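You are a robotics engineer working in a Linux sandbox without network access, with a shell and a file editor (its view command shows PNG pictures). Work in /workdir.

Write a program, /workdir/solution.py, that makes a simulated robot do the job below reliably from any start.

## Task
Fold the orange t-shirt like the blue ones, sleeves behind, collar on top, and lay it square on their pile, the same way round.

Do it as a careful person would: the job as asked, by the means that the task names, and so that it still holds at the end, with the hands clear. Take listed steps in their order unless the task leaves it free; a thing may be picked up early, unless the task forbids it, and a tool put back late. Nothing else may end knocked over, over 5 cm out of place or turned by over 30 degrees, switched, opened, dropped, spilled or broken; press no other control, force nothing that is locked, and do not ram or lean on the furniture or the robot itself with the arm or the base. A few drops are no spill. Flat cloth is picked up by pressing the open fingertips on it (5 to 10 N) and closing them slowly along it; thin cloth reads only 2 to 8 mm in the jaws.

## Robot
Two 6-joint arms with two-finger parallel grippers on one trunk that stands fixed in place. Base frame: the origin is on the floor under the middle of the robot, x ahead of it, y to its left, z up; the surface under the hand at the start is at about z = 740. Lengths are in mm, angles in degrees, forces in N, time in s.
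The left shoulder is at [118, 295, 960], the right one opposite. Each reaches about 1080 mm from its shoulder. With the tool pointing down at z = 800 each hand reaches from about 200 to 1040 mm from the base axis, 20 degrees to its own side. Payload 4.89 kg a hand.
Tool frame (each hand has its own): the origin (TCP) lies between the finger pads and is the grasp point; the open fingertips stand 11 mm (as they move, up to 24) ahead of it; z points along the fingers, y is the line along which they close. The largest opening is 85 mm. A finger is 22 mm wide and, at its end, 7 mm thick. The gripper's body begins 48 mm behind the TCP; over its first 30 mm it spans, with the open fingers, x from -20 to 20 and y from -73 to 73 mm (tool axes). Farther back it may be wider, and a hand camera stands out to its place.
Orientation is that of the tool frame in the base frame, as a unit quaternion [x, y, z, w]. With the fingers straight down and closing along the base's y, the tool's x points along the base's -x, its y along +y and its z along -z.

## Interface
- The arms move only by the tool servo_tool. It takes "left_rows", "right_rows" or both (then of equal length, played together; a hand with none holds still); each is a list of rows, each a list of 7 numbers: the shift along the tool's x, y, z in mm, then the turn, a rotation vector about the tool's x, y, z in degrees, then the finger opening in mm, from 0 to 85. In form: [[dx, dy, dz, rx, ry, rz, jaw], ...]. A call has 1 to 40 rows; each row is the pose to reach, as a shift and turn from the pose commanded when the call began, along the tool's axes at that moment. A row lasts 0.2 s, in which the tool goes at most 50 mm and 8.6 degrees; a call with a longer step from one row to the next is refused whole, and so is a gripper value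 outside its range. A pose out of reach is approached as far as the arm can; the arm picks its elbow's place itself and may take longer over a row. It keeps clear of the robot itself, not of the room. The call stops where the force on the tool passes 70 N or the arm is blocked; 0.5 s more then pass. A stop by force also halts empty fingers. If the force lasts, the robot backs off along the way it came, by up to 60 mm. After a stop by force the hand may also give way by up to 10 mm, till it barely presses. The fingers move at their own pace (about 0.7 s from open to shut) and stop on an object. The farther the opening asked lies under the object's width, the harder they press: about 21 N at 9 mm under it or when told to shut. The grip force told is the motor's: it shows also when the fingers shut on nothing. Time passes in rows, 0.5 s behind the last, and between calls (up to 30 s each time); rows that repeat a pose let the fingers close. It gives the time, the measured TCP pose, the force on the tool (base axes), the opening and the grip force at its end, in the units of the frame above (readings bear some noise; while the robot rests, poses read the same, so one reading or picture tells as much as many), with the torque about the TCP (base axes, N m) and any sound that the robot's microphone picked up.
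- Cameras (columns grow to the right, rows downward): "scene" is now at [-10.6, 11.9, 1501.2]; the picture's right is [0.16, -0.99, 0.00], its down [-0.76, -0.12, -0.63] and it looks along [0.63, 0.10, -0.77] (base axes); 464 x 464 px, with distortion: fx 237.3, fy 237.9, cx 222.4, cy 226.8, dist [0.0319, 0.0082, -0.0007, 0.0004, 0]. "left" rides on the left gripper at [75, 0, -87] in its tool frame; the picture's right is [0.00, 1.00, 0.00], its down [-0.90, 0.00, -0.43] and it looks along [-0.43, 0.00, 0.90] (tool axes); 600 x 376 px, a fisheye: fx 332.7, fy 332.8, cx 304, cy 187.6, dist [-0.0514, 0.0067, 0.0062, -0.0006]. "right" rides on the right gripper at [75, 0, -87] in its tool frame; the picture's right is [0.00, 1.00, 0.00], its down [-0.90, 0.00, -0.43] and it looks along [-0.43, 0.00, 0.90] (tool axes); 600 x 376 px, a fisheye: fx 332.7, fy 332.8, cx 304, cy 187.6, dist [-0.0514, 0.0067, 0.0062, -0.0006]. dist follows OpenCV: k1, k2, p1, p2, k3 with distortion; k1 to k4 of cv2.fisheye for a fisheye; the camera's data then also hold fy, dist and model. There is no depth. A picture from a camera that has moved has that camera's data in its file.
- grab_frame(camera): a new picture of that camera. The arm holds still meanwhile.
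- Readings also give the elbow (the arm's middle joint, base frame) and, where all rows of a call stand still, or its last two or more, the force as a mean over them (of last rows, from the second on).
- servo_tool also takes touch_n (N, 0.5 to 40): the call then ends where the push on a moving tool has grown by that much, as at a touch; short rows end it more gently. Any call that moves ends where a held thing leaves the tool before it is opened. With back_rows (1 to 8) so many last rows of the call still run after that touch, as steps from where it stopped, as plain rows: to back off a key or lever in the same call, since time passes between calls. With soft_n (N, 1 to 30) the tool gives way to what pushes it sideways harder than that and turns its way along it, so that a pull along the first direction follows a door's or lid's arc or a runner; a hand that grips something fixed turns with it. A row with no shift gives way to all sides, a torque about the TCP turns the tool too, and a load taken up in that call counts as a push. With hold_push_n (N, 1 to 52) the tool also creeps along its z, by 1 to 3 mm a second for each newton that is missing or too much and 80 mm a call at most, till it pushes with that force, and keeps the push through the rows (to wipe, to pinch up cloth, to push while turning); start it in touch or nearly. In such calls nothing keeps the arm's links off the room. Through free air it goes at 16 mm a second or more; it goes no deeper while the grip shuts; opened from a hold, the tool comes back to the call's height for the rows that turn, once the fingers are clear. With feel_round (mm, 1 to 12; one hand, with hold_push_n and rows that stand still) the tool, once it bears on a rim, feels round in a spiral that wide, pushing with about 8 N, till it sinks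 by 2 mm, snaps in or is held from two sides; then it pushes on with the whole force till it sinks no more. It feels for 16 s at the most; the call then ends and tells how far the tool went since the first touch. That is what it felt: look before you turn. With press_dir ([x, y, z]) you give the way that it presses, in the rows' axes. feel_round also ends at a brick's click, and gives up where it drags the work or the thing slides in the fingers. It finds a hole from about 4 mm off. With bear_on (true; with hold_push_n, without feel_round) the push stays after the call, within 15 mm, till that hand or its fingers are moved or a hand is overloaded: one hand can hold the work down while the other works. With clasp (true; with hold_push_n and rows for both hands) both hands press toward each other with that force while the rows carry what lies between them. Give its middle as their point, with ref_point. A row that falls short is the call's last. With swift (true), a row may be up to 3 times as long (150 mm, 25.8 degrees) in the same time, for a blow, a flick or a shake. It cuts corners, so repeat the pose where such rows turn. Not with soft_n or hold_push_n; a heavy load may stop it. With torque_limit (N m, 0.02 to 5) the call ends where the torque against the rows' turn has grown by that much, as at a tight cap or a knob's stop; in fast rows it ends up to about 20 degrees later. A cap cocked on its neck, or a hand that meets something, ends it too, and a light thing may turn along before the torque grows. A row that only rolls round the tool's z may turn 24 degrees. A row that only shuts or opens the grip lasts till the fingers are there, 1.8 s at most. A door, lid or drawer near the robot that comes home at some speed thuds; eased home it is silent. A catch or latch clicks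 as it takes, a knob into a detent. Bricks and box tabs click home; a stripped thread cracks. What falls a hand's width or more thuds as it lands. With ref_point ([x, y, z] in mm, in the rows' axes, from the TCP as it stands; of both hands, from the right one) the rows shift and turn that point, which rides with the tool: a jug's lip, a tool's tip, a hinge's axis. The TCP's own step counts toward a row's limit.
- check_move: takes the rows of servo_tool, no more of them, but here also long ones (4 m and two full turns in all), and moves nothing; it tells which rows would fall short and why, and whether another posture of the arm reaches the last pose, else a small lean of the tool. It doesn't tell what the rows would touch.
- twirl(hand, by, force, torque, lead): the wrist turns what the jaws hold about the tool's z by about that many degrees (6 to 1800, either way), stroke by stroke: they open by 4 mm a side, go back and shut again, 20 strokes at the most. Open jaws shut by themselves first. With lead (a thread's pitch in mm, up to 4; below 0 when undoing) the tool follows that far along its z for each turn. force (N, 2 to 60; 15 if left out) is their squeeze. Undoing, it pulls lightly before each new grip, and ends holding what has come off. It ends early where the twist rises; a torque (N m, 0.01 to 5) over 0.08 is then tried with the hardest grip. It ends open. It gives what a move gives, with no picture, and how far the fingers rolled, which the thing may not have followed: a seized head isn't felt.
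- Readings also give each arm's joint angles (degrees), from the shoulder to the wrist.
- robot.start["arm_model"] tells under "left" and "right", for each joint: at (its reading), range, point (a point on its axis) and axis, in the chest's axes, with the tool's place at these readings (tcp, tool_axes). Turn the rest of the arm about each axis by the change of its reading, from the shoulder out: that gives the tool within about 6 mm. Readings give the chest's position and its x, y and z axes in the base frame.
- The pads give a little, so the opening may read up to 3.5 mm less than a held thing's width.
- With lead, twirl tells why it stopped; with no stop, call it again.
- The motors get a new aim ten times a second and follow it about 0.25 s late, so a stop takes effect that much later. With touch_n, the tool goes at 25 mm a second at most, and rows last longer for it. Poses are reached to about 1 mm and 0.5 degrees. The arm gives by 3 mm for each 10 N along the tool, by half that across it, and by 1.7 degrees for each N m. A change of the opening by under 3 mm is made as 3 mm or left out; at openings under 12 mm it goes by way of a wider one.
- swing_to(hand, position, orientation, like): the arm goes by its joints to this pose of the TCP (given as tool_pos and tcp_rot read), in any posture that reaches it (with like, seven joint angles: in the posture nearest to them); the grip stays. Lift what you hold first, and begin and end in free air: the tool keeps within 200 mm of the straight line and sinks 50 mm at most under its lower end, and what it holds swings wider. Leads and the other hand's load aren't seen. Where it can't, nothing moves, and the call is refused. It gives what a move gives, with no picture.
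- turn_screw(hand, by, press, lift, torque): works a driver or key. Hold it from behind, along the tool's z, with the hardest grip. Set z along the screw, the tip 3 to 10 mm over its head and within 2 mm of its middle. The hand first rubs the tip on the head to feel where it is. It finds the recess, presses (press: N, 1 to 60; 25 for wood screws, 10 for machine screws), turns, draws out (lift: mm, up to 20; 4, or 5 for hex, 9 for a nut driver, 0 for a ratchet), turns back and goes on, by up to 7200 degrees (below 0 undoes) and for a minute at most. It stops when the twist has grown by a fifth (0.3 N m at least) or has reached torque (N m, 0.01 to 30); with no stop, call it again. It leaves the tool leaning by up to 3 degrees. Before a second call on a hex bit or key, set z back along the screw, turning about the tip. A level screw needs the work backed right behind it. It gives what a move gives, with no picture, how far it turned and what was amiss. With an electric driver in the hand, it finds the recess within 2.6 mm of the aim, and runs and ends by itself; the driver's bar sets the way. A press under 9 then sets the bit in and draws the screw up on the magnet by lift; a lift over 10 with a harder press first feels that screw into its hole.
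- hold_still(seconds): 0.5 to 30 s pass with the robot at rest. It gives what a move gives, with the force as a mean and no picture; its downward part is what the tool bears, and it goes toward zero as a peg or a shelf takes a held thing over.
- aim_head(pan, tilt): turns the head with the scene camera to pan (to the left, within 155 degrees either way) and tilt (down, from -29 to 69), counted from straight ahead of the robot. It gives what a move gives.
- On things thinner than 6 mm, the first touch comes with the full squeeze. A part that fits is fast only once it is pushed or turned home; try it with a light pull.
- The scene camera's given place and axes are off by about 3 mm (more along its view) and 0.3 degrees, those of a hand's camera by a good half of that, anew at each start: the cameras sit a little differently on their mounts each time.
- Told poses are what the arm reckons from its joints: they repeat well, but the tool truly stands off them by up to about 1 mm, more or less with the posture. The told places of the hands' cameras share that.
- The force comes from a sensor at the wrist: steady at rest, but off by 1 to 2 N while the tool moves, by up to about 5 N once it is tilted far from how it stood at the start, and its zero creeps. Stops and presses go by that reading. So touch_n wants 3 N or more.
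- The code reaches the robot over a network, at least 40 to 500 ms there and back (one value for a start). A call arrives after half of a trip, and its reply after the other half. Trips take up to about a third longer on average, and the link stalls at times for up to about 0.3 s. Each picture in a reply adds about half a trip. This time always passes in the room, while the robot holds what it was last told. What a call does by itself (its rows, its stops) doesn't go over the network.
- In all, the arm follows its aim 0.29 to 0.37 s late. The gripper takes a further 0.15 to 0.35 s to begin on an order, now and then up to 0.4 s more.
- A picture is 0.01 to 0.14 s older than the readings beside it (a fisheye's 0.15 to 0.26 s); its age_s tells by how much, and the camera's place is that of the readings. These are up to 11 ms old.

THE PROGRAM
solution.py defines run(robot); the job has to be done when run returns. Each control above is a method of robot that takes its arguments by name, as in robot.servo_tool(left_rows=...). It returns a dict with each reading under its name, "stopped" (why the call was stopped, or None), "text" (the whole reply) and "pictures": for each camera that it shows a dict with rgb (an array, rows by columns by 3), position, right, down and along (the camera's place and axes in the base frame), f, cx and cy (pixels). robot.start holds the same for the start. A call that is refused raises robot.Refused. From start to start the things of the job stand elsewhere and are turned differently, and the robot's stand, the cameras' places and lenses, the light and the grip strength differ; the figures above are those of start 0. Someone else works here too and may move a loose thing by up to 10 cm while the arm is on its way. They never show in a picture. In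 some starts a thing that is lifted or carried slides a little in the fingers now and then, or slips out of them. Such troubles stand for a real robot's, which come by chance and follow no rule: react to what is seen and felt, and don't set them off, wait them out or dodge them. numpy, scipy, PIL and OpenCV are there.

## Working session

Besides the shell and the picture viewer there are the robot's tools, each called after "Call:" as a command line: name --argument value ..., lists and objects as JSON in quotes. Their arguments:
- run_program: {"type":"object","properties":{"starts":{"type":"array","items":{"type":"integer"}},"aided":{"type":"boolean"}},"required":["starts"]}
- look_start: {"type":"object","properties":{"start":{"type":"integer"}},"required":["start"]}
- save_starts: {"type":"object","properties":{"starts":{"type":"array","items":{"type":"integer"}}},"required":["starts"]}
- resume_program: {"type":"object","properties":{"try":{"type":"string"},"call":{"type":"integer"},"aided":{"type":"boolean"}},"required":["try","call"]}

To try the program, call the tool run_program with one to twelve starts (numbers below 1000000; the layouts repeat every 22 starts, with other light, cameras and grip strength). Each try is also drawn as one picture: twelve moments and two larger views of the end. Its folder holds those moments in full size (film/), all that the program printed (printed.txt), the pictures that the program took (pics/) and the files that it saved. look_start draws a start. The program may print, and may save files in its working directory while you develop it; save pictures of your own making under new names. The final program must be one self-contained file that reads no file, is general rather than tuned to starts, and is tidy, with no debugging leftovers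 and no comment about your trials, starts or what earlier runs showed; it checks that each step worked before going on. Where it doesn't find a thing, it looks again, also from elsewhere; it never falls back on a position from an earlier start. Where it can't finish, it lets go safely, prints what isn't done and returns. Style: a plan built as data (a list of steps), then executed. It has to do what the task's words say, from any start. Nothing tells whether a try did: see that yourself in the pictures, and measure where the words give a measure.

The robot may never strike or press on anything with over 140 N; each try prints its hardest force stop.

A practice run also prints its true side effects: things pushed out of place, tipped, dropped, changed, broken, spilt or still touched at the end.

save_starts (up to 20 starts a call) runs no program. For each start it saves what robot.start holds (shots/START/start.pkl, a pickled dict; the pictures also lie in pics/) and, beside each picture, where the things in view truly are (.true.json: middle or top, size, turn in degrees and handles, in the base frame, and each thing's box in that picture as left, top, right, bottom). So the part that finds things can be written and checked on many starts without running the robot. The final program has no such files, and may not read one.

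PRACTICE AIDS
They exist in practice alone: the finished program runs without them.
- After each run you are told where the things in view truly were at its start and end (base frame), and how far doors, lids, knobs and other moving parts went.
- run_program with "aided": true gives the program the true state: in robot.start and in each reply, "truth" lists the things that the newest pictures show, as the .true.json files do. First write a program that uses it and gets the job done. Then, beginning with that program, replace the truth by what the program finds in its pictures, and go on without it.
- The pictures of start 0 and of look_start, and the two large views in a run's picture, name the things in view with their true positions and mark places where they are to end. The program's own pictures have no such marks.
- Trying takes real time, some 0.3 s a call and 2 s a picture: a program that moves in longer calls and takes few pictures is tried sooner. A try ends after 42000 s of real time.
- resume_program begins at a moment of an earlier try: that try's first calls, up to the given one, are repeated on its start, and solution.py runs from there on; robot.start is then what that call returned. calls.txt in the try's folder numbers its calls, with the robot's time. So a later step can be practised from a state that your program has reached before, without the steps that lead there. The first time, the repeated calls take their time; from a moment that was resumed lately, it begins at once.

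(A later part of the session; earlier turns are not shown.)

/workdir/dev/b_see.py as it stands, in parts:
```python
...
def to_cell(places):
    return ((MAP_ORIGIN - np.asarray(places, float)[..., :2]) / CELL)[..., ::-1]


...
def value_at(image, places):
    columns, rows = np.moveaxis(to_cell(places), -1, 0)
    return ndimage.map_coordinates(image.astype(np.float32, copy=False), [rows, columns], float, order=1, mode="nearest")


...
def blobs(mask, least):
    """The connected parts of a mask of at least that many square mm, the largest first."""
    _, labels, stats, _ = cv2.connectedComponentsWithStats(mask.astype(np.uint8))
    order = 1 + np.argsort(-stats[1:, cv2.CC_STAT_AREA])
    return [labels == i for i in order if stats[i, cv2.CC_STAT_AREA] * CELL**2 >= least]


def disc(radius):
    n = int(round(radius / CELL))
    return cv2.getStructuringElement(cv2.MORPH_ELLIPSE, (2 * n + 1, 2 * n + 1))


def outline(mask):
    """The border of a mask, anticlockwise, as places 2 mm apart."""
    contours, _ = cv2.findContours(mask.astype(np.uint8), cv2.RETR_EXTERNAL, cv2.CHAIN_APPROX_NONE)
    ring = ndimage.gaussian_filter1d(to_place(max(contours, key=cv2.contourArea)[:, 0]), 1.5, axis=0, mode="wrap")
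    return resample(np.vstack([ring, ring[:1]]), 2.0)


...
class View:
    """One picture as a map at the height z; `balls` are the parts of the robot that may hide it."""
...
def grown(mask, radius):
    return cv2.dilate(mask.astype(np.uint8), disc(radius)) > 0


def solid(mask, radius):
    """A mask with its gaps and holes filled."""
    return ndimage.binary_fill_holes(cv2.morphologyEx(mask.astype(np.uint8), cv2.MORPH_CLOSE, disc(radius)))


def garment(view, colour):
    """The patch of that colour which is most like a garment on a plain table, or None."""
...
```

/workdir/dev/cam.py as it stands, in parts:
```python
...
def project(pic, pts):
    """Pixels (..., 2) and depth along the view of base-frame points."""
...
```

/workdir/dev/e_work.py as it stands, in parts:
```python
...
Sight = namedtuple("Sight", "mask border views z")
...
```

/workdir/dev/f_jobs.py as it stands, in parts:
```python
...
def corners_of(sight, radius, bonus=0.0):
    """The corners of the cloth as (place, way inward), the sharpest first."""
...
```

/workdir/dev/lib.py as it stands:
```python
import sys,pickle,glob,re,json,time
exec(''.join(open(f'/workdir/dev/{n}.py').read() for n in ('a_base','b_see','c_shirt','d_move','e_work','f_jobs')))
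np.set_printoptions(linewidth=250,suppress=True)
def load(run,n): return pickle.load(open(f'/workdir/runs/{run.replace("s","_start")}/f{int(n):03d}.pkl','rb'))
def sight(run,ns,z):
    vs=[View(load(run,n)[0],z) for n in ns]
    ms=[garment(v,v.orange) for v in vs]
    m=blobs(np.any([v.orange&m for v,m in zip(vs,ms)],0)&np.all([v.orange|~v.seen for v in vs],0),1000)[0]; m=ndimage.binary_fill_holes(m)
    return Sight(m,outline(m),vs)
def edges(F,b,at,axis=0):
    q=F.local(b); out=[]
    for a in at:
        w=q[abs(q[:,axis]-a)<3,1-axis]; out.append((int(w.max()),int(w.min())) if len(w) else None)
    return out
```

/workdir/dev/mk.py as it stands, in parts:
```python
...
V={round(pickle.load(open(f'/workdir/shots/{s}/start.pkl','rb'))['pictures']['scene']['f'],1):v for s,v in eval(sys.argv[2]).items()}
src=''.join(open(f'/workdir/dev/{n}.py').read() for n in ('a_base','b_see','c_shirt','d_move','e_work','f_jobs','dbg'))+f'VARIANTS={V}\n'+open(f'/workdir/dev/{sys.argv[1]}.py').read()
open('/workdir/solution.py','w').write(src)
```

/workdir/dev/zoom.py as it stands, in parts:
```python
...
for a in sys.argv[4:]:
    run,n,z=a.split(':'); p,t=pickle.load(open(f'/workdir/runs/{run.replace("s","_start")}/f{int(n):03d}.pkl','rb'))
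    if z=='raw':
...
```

View /workdir/pics/a.png

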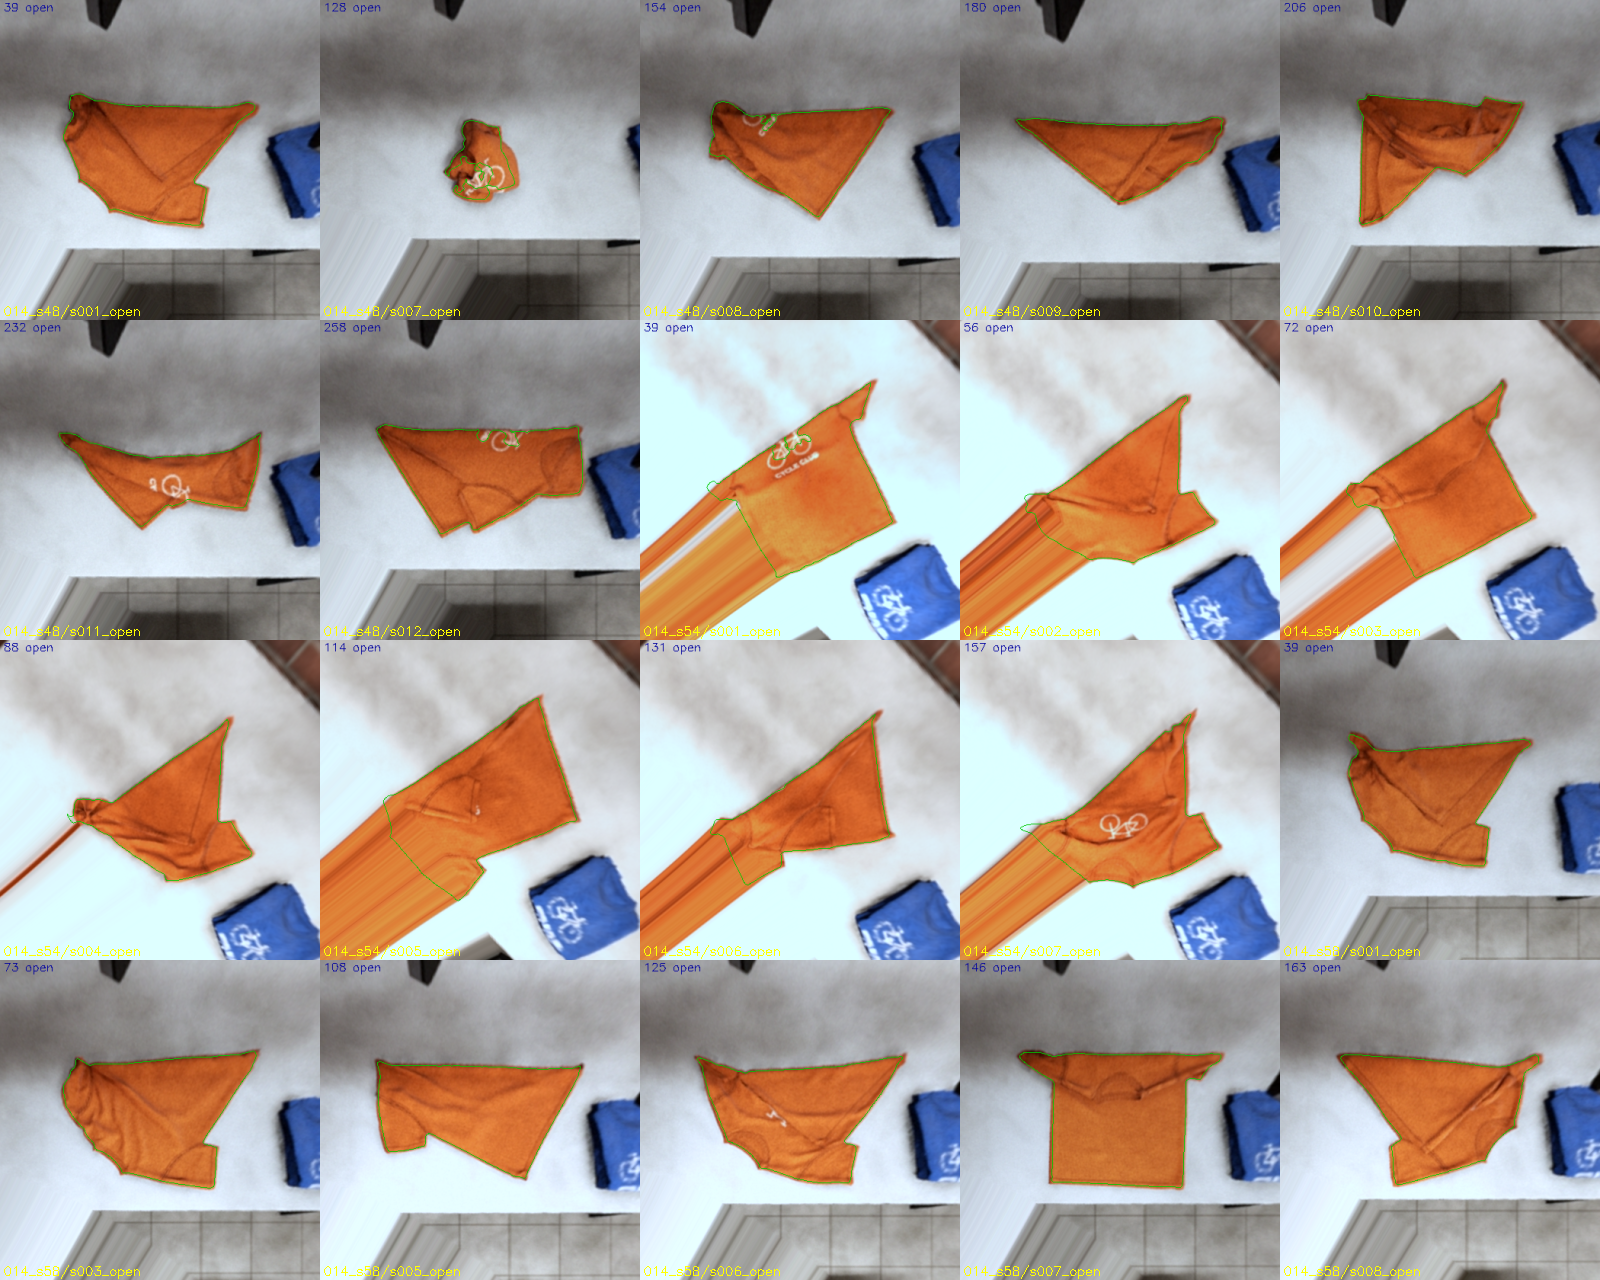

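```bash
cd /workdir; cat > dev/zoomat.py <<'E'
import sys,pickle,glob
# zoomat.py cols size span run:n:x:y ... top views about a place
exec(''.join(open(f'/workdir/dev/{n}.py').read() for n in ('a_base','b_see','c_shirt')))
cols,size,span=int(sys.argv[1]),int(sys.argv[2]),float(sys.argv[3]); ims=[]
for a in sys.argv[4:]:
    run,n,x,y=a.split(':'); p,t=pickle.load(open(f'/workdir/runs/{run.replace("s","_start")}/f{int(n):03d}.pkl','rb'))
    g=np.array([float(x),float(y)])+np.stack(np.meshgrid(*[np.linspace(span/2,-span/2,size)]*2,indexing='ij'),-1)
    im=cv2.remap(p['rgb'],project(p,np.dstack([g,np.full((size,size),745.)])),None,cv2.INTER_CUBIC)
    im=im[:,:,::-1].copy(); cv2.putText(im,a,(3,size-5),0,.45,(0,0,255)); ims.append(im)
while len(ims)%cols: ims.append(ims[0]*0)
cv2.imwrite('/workdir/pics/a.png',np.vstack([np.hstack(ims[i:i+cols]) for i in range(0,len(ims),cols)]))
E
for s in 47 52; do grep -E "^#(4[0-9]|5[0-3]) | bed" runs/014_start$s/log.txt | head -16 | cut -c1-150; done
python3 dev/zoomat.py 3 450 560 014s47:52:800:270 014s47:53:800:270 014s52:52:400:-150 014s52:53:400:-150 014s58:86:900:330 014s58:87:900:330
```

```text
   bed [758. 352.] 80 19.9 90.7 False
   bed [814. 317.] 70 18.1 85.9 False
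   bed [758. 412.] 80 17.5 85.9 False
#40 947s t=99.6 n=5 l[780,310,874] F[-0.1,0.2,-0.1] w33.6 r[545,74,874] F[-0.4,0.9,0.4] w34.0 
#42 pic left
#43 pic right
#44 956s t=103.2 n=4 l[781,310,766] F[-0.3,0.5,6.3] w34.0 r[547,74,765] F[-0.9,0.0,4.8] w34.0 
#45 971s t=105.0 n=2 l[782,310,767] F[0.7,-1.4,8.1] w2.4 r[547,74,766] F[1.9,0.3,7.6] w2.4 
#46 1005s t=109.0 n=15 l[781,-240,1228] F[-1.8,1.9,1.1] w2.4 r[457,-137,1235] F[2.5,1.2,0.1] w2.4 
#47 1040s t=113.6 n=15 l[945,184,772] F[-0.7,0.7,0.7] w2.4 r[618,296,772] F[1.4,0.6,1.3] w2.4 
#48 1049s t=115.2 n=1 l[946,184,772] F[0.1,0.9,0.9] w34.4 r[616,297,772] F[0.9,0.7,1.7] w34.4 
#49 1056s t=117.0 n=5 l[930,189,894] F[0.1,0.9,0.0] w34.4 r[608,284,895] F[1.4,1.0,1.3] w34.4 
#50 1058s t=119.9 n=6 l[513,218,1263] F[-0.3,1.1,0.4] w85.2 r[513,-37,1262] F[0.9,1.3,1.5] w85.2 
#52 pic left
#53 pic right
   bed [758. 352.] 80 19.1 89.9 False
   bed [288.  -1.] -180 22.8 82.5 False
   bed [291.  53.] 170 21.2 82.5 False
   bed [292. -56.] -170 21.2 81.2 False
#40 1081s t=109.1 n=5 l[736,224,872] F[0.4,-0.6,-0.1] w33.9 r[502,-10,873] F[-0.4,-0.3,0.1] w33.9 
#42 pic left
#43 pic right
#44 1091s t=113.5 n=4 l[737,225,765] F[-0.1,-0.1,6.7] w33.9 r[503,-9,765] F[-1.1,-1.1,5.9] w33.9 
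#45 1127s t=116.7 n=2 l[737,225,766] F[0.4,-0.8,8.2] w3.2 r[504,-9,766] F[0.8,-0.6,7.8] w2.9 
#46 1189s t=120.9 n=15 l[777,219,1230] F[1.2,-3.2,0.7] w3.2 r[838,-136,1224] F[0.0,6.2,-0.4] w2.9 
#47 1258s t=126.0 n=15 l[337,132,774] F[0.5,-1.7,0.8] w2.9 r[400,-213,775] F[0.0,1.3,0.3] w2.9 
#48 1276s t=127.8 n=1 l[338,132,773] F[0.4,-0.2,0.4] w33.9 r[401,-214,774] F[-0.1,0.1,0.2] w33.9 
#49 1285s t=130.0 n=5 l[338,131,899] F[0.1,-0.3,-0.3] w33.9 r[402,-214,899] F[0.4,-0.1,-0.2] w33.9 
#50 1286s t=132.4 n=7 l[346,167,1263] F[-0.3,-1.3,0.5] w85.3 r[307,-138,1263] F[0.5,0.3,-0.5] w85.3 
#52 pic left
#53 pic right
   bed [288.  -1.] -180 24.1 83.7 False
```

View /workdir/pics/a.png

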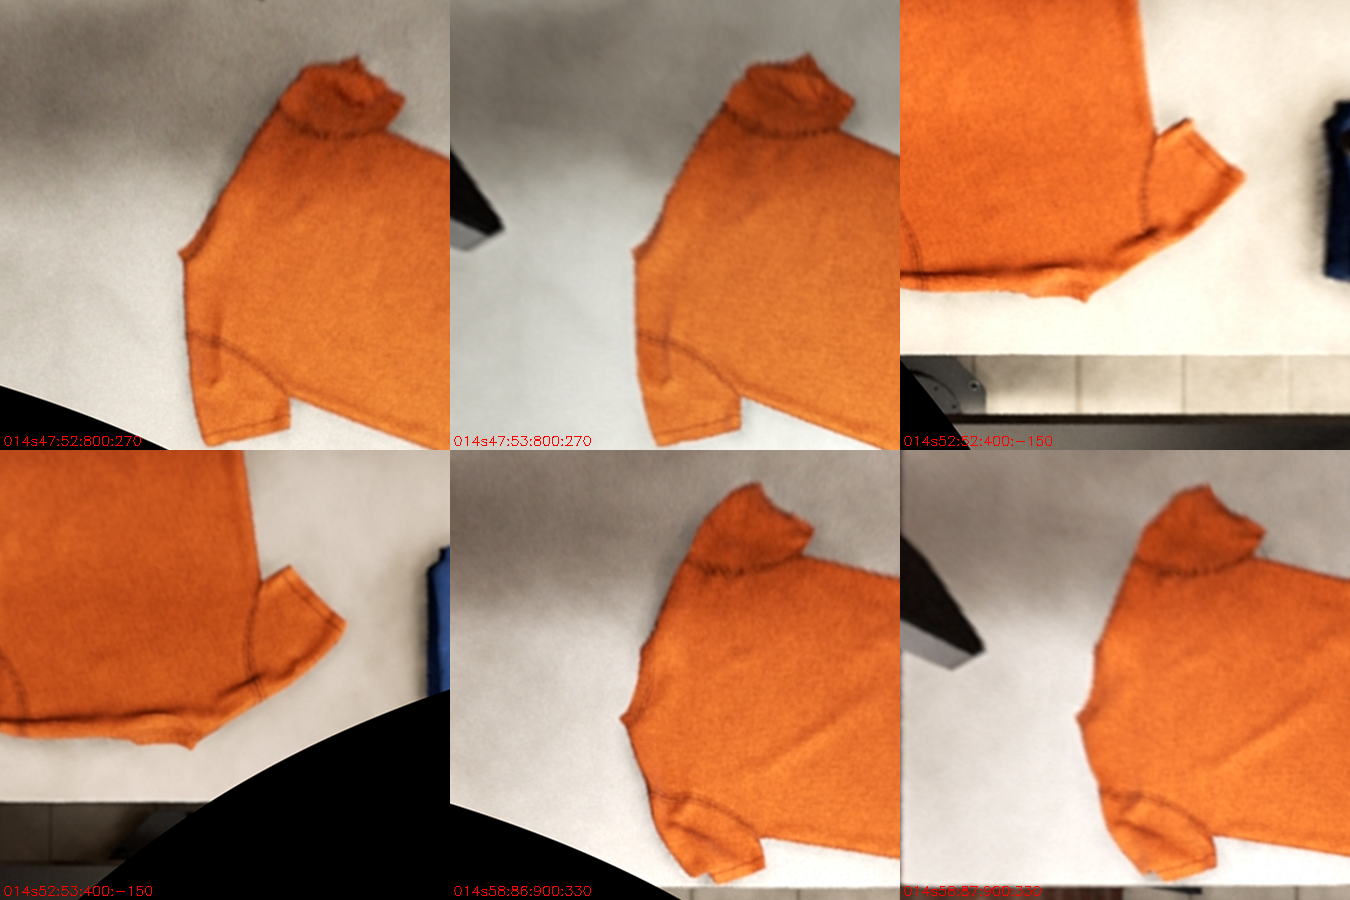

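```bash
cd /workdir; python3 - <<'E'
import glob,re
for d in sorted(glob.glob('runs/01[1234]_start*')):
    sh=None;out=[];L=open(d+'/log.txt').read().split('\n');w=None;bed=False;turned=''
    for l in L:
        if l.startswith('   shoulder'): sh=re.sub(r'\s+',' ',l[12:])
        if l.startswith('   bed'): bed=True;w=None;turned=l.split()[-1][0]
        m=re.findall(r' w([\d.]+)',l)
        if bed and len(m)==2 and float(m[0])<12 and w is None: w=m
        if l.startswith('   flat') and bed:
            print(d[5:],sh,turned,w,'->',re.sub(r'\s+',' ',l[8:])); bed=False
E
```

```text
011_start0 2.9 0.0 [ 3. 2. 9. 11.] F ['2.9', '4.3'] -> [8. 8. 9. 2.] [ 2. 1. 2. 7. 11. 9. 11. 8.]
011_start1 3.2 0.0 [17. 4. 1. 1.] F ['2.2', '4.4'] -> [75. 50. 54. 28.] [ 6. 1. 2. 0. 10. 2. 3. 1.]
011_start1 4.9 0.017 [ 7. 11. 8. 2.] F ['2.2', '2.2'] -> [60. 38. 39. 20.] [1. 2. 3. 4. 3. 2. 2. 2.]
011_start12 2.7 0.0 [2. 1. 6. 9.] F ['3.6', '2.5'] -> [14. 40. 11. 22.] [2. 0. 1. 5. 8. 2. 6. 4.]
011_start12 5.1 0.0 [ 3. 3. 17. 15.] F ['4.8', '3.2'] -> [51. 86. 28. 60.] [1. 3. 2. 4. 1. 1. 2. 2.]
011_start12 2.0 0.0 [1. 0. 2. 7.] F ['2.9', '4.0'] -> [6. 6. 5. 2.] [2. 2. 1. 7. 2. 7. 4. 7.]
011_start18 2.0 0.0 [1. 0. 1. 0.] F ['2.3', '2.3'] -> [ 9. 15. 1. 13.] [2. 4. 0. 0. 1. 0. 0. 0.]
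011_start19 2.3 0.0 [ 2. 1. 8. 10.] F ['2.4', '2.4'] -> [17. 41. 7. 17.] [1. 0. 4. 4. 2. 1. 1. 2.]
011_start19 6.3 0.001 [ 4. 2. 11. 35.] F ['2.4', '2.7'] -> [71. 84. 33. 42.] [1. 2. 5. 1. 2. 5. 2. 0.]
011_start19 2.6 0.0 [1. 0. 2. 3.] F ['3.2', '4.1'] -> [ 6. 35. 0. 18.] [3. 5. 3. 1. 1. 2. 2. 2.]
011_start19 5.3 0.0 [ 3. 1. 15. 18.] F ['3.2', '3.2'] -> [13. 49. 6. 26.] [4. 8. 2. 3. 1. 3. 2. 3.]
011_start2 4.6 0.0 [ 1. 4. 20. 3.] F ['2.5', '3.2'] -> [ 7. 15. 1. 9.] [2. 1. 2. 3. 1. 2. 1. 1.]
011_start21 3.8 0.0 [5. 3. 3. 2.] F ['2.3', '2.7'] -> [ 7. 10. 2. 7.] [4. 3. 3. 2. 6. 2. 1. 1.]
011_start3 3.4 0.0 [ 2. 3. 10. 14.] F ['2.6', '2.6'] -> [14. 12. 9. 1.] [ 6. 4. 5. 10. 1. 1. 1. 1.]
011_start38 2.0 0.0 [1. 1. 5. 7.] F ['3.2', '3.2'] -> [5. 6. 4. 3.] [1. 1. 6. 2. 4. 4. 1. 0.]
011_start8 3.4 0.0 [ 1. 1. 13. 17.] F ['2.4', '2.4'] -> [16. 34. 9. 12.] [1. 1. 1. 5. 2. 3. 2. 2.]
011_start8 4.3 0.0 [ 3. 3. 6. 30.] F ['2.9', '3.6'] -> [36. 68. 17. 42.] [1. 5. 1. 3. 1. 2. 2. 3.]
012_start10 1.1 0.0 [ 2. 1. 13. 16.] F ['2.5', '2.2'] -> [12. 12. 5. 7.] [ 1. 1. 4. 3. 3. 17. 16. 18.]
012_start14 2.1 0.0 [ 1. 1. 14. 11.] F ['2.3', '2.3'] -> [14. 18. 7. 9.] [1. 1. 8. 4. 7. 2. 3. 2.]
012_start22 5.3 0.0 [12. 9. 7. 2.] F ['2.2', '2.5'] -> [ 6. 13. 3. 8.] [1. 3. 3. 3. 3. 2. 2. 1.]
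012_start23 1.3 0.0 [ 1. 1. 16. 16.] F ['3.3', '3.3'] -> [13. 40. 10. 14.] [2. 3. 1. 9. 1. 4. 2. 2.]
012_start23 1.6 0.0 [ 2. 1. 1. 10.] F ['2.3', '3.3'] -> [12. 8. 18. 1.] [3. 4. 2. 9. 1. 2. 1. 1.]
012_start24 2.3 0.0 [ 2. 0. 12. 7.] F ['2.5', '2.5'] -> [11. 12. 7. 4.] [1. 2. 3. 4. 3. 6. 2. 0.]
012_start25 1.5 0.0 [1. 1. 5. 4.] F ['2.4', '2.4'] -> [ 9. 19. 5. 16.] [1. 1. 1. 4. 0. 6. 2. 2.]
012_start27 1.8 0.0 [ 2. 1. 11. 12.] F ['2.4', '2.4'] -> [6. 7. 4. 2.] [3. 2. 2. 3. 2. 8. 4. 5.]
012_start30 2.6 0.0 [ 1. 1. 15. 21.] F ['2.2', '3.0'] -> [7. 8. 8. 6.] [2. 2. 1. 8. 6. 9. 7. 8.]
012_start34 2.6 0.0 [ 2. 1. 8. 12.] F ['2.3', '2.3'] -> [93. 91. 64. 59.] [1. 1. 1. 2. 1. 2. 1. 2.]
012_start37 2.0 0.0 [1. 1. 5. 0.] F ['2.4', '2.4'] -> [9. 8. 4. 1.] [1. 3. 5. 6. 2. 4. 2. 1.]
012_start6 1.9 0.0 [ 1. 1. 12. 13.] F ['2.3', '2.3'] -> [23. 23. 15. 11.] [1. 1. 1. 5. 1. 6. 1. 1.]
012_start6 2.6 0.0 [8. 1. 1. 2.] F ['2.8', '2.3'] -> [6. 9. 3. 9.] [1. 3. 2. 1. 1. 4. 1. 2.]
013_start0 2.2 0.0 [ 2. 1. 25. 25.] F ['2.3', '3.2'] -> [5. 6. 0. 2.] [1. 3. 5. 8. 0. 5. 3. 4.]
013_start10 1.1 0.0 [ 1. 1. 14. 29.] F ['2.9', '2.9'] -> [16. 14. 9. 10.] [1. 6. 3. 5. 7. 7. 9. 9.]
013_start12 2.3 0.0 [ 1. 1. 20. 7.] F ['2.5', '2.5'] -> [9. 9. 6. 6.] [2. 0. 1. 5. 5. 5. 4. 4.]
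013_start15 2.2 0.0 [ 1. 1. 14. 15.] F ['2.5', '2.5'] -> [ 7. 8. 11. 4.] [3. 1. 1. 9. 3. 5. 4. 2.]
013_start15 2.1 0.0 [6. 6. 2. 1.] F ['2.9', '2.5'] -> [8. 9. 4. 1.] [1. 3. 3. 1. 8. 2. 4. 1.]
013_start16 1.6 0.0 [ 1. 1. 26. 26.] F ['2.4', '3.1'] -> [5. 9. 2. 6.] [2. 4. 1. 4. 1. 6. 2. 0.]
013_start16 2.1 0.0 [5. 3. 1. 0.] F ['2.4', '2.4'] -> [10. 17. 3. 15.] [ 3. 3. 6. 1. 12. 1. 10. 8.]
013_start19 3.2 0.0 [2. 3. 2. 3.] F ['2.4', '2.7'] -> [5. 9. 2. 2.] [2. 2. 1. 2. 4. 1. 1. 2.]
013_start19 2.6 0.0 [ 4. 1. 6. 10.] F ['2.4', '2.4'] -> [5. 9. 1. 3.] [4. 0. 1. 2. 2. 3. 1. 1.]
013_start2 3.6 0.0 [6. 6. 1. 6.] F ['2.5', '2.5'] -> [10. 9. 5. 6.] [6. 9. 1. 2. 4. 2. 3. 1.]
013_start21 3.4 0.0 [2. 1. 1. 3.] F ['3.1', '2.7'] -> [ 2. 10. 3. 7.] [1. 2. 1. 1. 3. 0. 1. 2.]
013_start21 4.2 0.0 [8. 3. 1. 4.] F ['5.9', '2.3'] -> [ 4. 10. 1. 9.] [1. 4. 0. 2. 2. 2. 1. 0.]
013_start27 2.1 0.0 [ 0. 1. 13. 13.] F ['2.4', '2.8'] -> [6. 6. 5. 2.] [1. 1. 1. 7. 3. 2. 3. 2.]
013_start32 1.1 0.006 [ 1. 1. 17. 11.] F ['2.3', '2.3'] -> [10. 7. 9. 5.] [ 3. 1. 1. 6. 1. 5. 6. 11.]
013_start7 1.7 0.0 [1. 1. 4. 2.] F ['2.7', '2.3'] -> [7. 7. 4. 0.] [1. 1. 7. 6. 2. 4. 5. 3.]
014_start44 1.6 0.0 [1. 1. 6. 4.] F ['2.4', '2.8'] -> [4. 5. 3. 1.] [3. 1. 1. 8. 1. 1. 3. 2.]
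014_start45 1.8 0.0 [1. 1. 7. 8.] F ['2.3', '2.3'] -> [10. 7. 9. 3.] [4. 1. 1. 9. 2. 3. 3. 3.]
014_start46 3.1 0.0 [1. 5. 3. 1.] F ['2.3', '2.3'] -> [15. 14. 5. 6.] [2. 3. 3. 1. 1. 7. 3. 3.]
014_start47 2.1 0.0 [ 2. 1. 9. 10.] F ['2.4', '2.4'] -> [11. 31. 3. 9.] [1. 1. 1. 2. 1. 4. 0. 1.]
014_start47 1.6 0.0 [1. 1. 2. 5.] F ['2.8', '2.4'] -> [9. 7. 4. 2.] [2. 6. 2. 7. 4. 9. 3. 3.]
014_start48 2.2 0.0 [2. 0. 8. 6.] F ['4.4', '2.8'] -> [12. 11. 9. 4.] [ 4. 5. 1. 12. 2. 3. 5. 4.]
014_start49 2.1 0.0 [ 1. 1. 20. 16.] F ['2.3', '2.3'] -> [7. 8. 6. 3.] [1. 3. 1. 4. 3. 1. 6. 8.]
014_start50 2.4 0.0 [ 2. 1. 15. 24.] F ['2.4', '2.4'] -> [5. 8. 3. 3.] [2. 3. 2. 3. 3. 3. 2. 2.]
014_start51 2.8 0.0 [ 6. 1. 20. 30.] F ['2.9', '2.4'] -> [ 7. 13. 3. 4.] [ 2. 1. 13. 2. 6. 3. 1. 2.]
014_start52 2.4 0.0 [ 0. 3. 11. 13.] F ['3.2', '2.9'] -> [12. 38. 6. 15.] [7. 1. 3. 5. 1. 6. 2. 2.]
014_start52 3.6 0.0 [2. 7. 6. 3.] F ['2.3', '2.0'] -> [5. 8. 1. 7.] [1. 2. 1. 0. 1. 1. 1. 3.]
014_start54 2.1 0.0 [1. 2. 3. 2.] T ['2.5', '2.5'] -> [14. 22. 3. 10.] [4. 2. 2. 1. 2. 3. 2. 1.]
014_start58 3.1 0.0 [ 1. 1. 10. 15.] F ['2.9', '3.2'] -> [16. 9. 7. 1.] [ 1. 1. 2. 15. 2. 23. 5. 8.]
014_start58 2.7 0.0 [ 3. 1. 8. 19.] F ['2.6', '3.2'] -> [13. 27. 5. 7.] [1. 3. 1. 7. 1. 1. 4. 3.]
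014_start58 4.9 0.0 [10. 4. 3. 4.] F ['2.6', '3.2'] -> [147. 116. 130. 71.] [2. 1. 3. 1. 1. 1. 2. 0.]
014_start63 4.7 0.0 [2. 5. 3. 1.] F ['2.3', '2.3'] -> [ 5. 12. 4. 11.] [1. 1. 5. 0. 1. 1. 2. 1.]
```

```bash
cd /workdir; python3 - <<'E'
import glob,re,collections
st=collections.Counter()
for d in sorted(glob.glob('runs/01[234]_start*')):
    L=open(d+'/log.txt').read().split('\n'); n=0; seq=[]; kind='?'
    for i,l in enumerate(L):
        if l.startswith('   area'): kind=l.split()[-1][0]+l.split()[1][:-3]
        if l.startswith('   gap'):
            rest=[x for x in L[i+1:] if x.startswith(('   SETBACK','   bed'))]
            ok= bool(rest) and 'collar does not lie open' not in rest[0]
            seq.append(f"{kind}:{l.split()[1]}{'+' if ok else '-'}")
    print(d[5:],*seq)
E
```

```text
012_start10 ?:495+
012_start14 ?:500+
012_start19 ?:491- ?:530- ?:530- ?:515- ?:530-
012_start22 ?:490- ?:545+
012_start23 ?:495+ ?:530+
012_start24 ?:477+
012_start25 ?:495+
012_start27 ?:507+
012_start30 ?:495+
012_start34 ?:475+
012_start37 ?:495+
012_start6 ?:477+ ?:530+
013_start0 ?:441+ ?:515+
013_start10 ?:472+
013_start12 ?:494+ ?:530- ?:495- ?:461- ?:529- ?:545-
013_start15 ?:491+ ?:515- ?:480- ?:527- ?:476- ?:512+
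013_start16 ?:475+ ?:530- ?:508- ?:510- ?:468- ?:545+
013_start19 ?:489- ?:545+ ?:520- ?:495- ?:515+
013_start2 ?:464- ?:545+
013_start21 ?:497- ?:530+ ?:340- ?:286- ?:515+
013_start27 ?:495+
013_start3 ?:494- ?:545+ ?:530+ ?:545+ ?:545+ ?:545+ ?:545+ ?:545+ ?:545+ ?:545+ ?:545+
013_start32 ?:430+
013_start7 ?:480+ ?:492+ ?:515-
014_start44 F30:471+
014_start45 F31:493+
014_start46 F30:497- T113:545+
014_start47 F31:455+ T170:530+
014_start48 F29:473+ F19:474- F81:530- F65:427- F85:545- F65:545-
014_start49 F31:480+
014_start50 F31:486+
014_start51 F30:476+
014_start52 F30:494+ T165:515+
014_start54 F29:489- T118:515- T109:510- T117:495- F92:448- T137:530- F92:515+
014_start58 F30:483+ T164:510+ T166:530- T110:545+ T109:530- T128:545+
014_start63 F30:486- T117:545+
```

```bash
cd /workdir; cat > /tmp/c.py <<'E'
exec(open('/workdir/dev/lib.py').read())
def sight2(run,ns,z=744):
    vs=[View(load(run,n)[0],z) for n in ns]
    cloth=np.any([v.orange for v in vs],0)&np.all([v.orange|~v.seen for v in vs],0)
    g=[garment(v,v.orange) for v in vs]; cloth&=np.any([grown(x,10) for x in g if x is not None],0)
    m=blobs(solid(cloth,4),5000)[0]; return Sight(m,outline(m),vs,z)
ims=[]
for run,n in [('014s58',87),('014s58',53),('014s58',108),('014s58',125),('014s58',146),('014s54',39),('014s54',56),('014s54',72),('014s54',88),('014s54',114),('014s54',131),('014s48',154),('014s48',180),('014s48',206),('014s48',232),('014s48',258),('014s47',53),('014s52',53),('014s54',171),('014s58',177)]:
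    s=sight2(run,(n-1,n)); F=cv2.filter2D(s.mask.astype('f4'),-1,disc(40)/disc(40).sum())
    im=np.clip(np.where(s.views[0].seen[...,None],s.views[0].rgb,s.views[1].rgb),0,255).astype('u1').copy()
    for p,w in corners_of(s,40):
        c=tuple(map(int,to_cell(p))); cv2.circle(im,c,3,(0,0,255),-1); cv2.putText(im,str(int(100*value_at(F,p[None])[0])),(c[0]+4,c[1]),0,.6,(0,90,0),2)
    ys,xs=np.nonzero(s.mask); im=cv2.getRectSubPix(im,(400,400),((xs.min()+xs.max())//2+.5,(ys.min()+ys.max())//2+.5)); cv2.putText(im,f'{run}:{n}',(4,16),0,.6,(0,0,160),1)
    ims.append(cv2.resize(im,(300,300),interpolation=cv2.INTER_AREA))
cv2.imwrite('/workdir/pics/a.png',np.vstack([np.hstack(ims[i:i+5]) for i in range(0,20,5)])[:,:,::-1])
E
python3 /tmp/c.py
```

```text
(no output)
```

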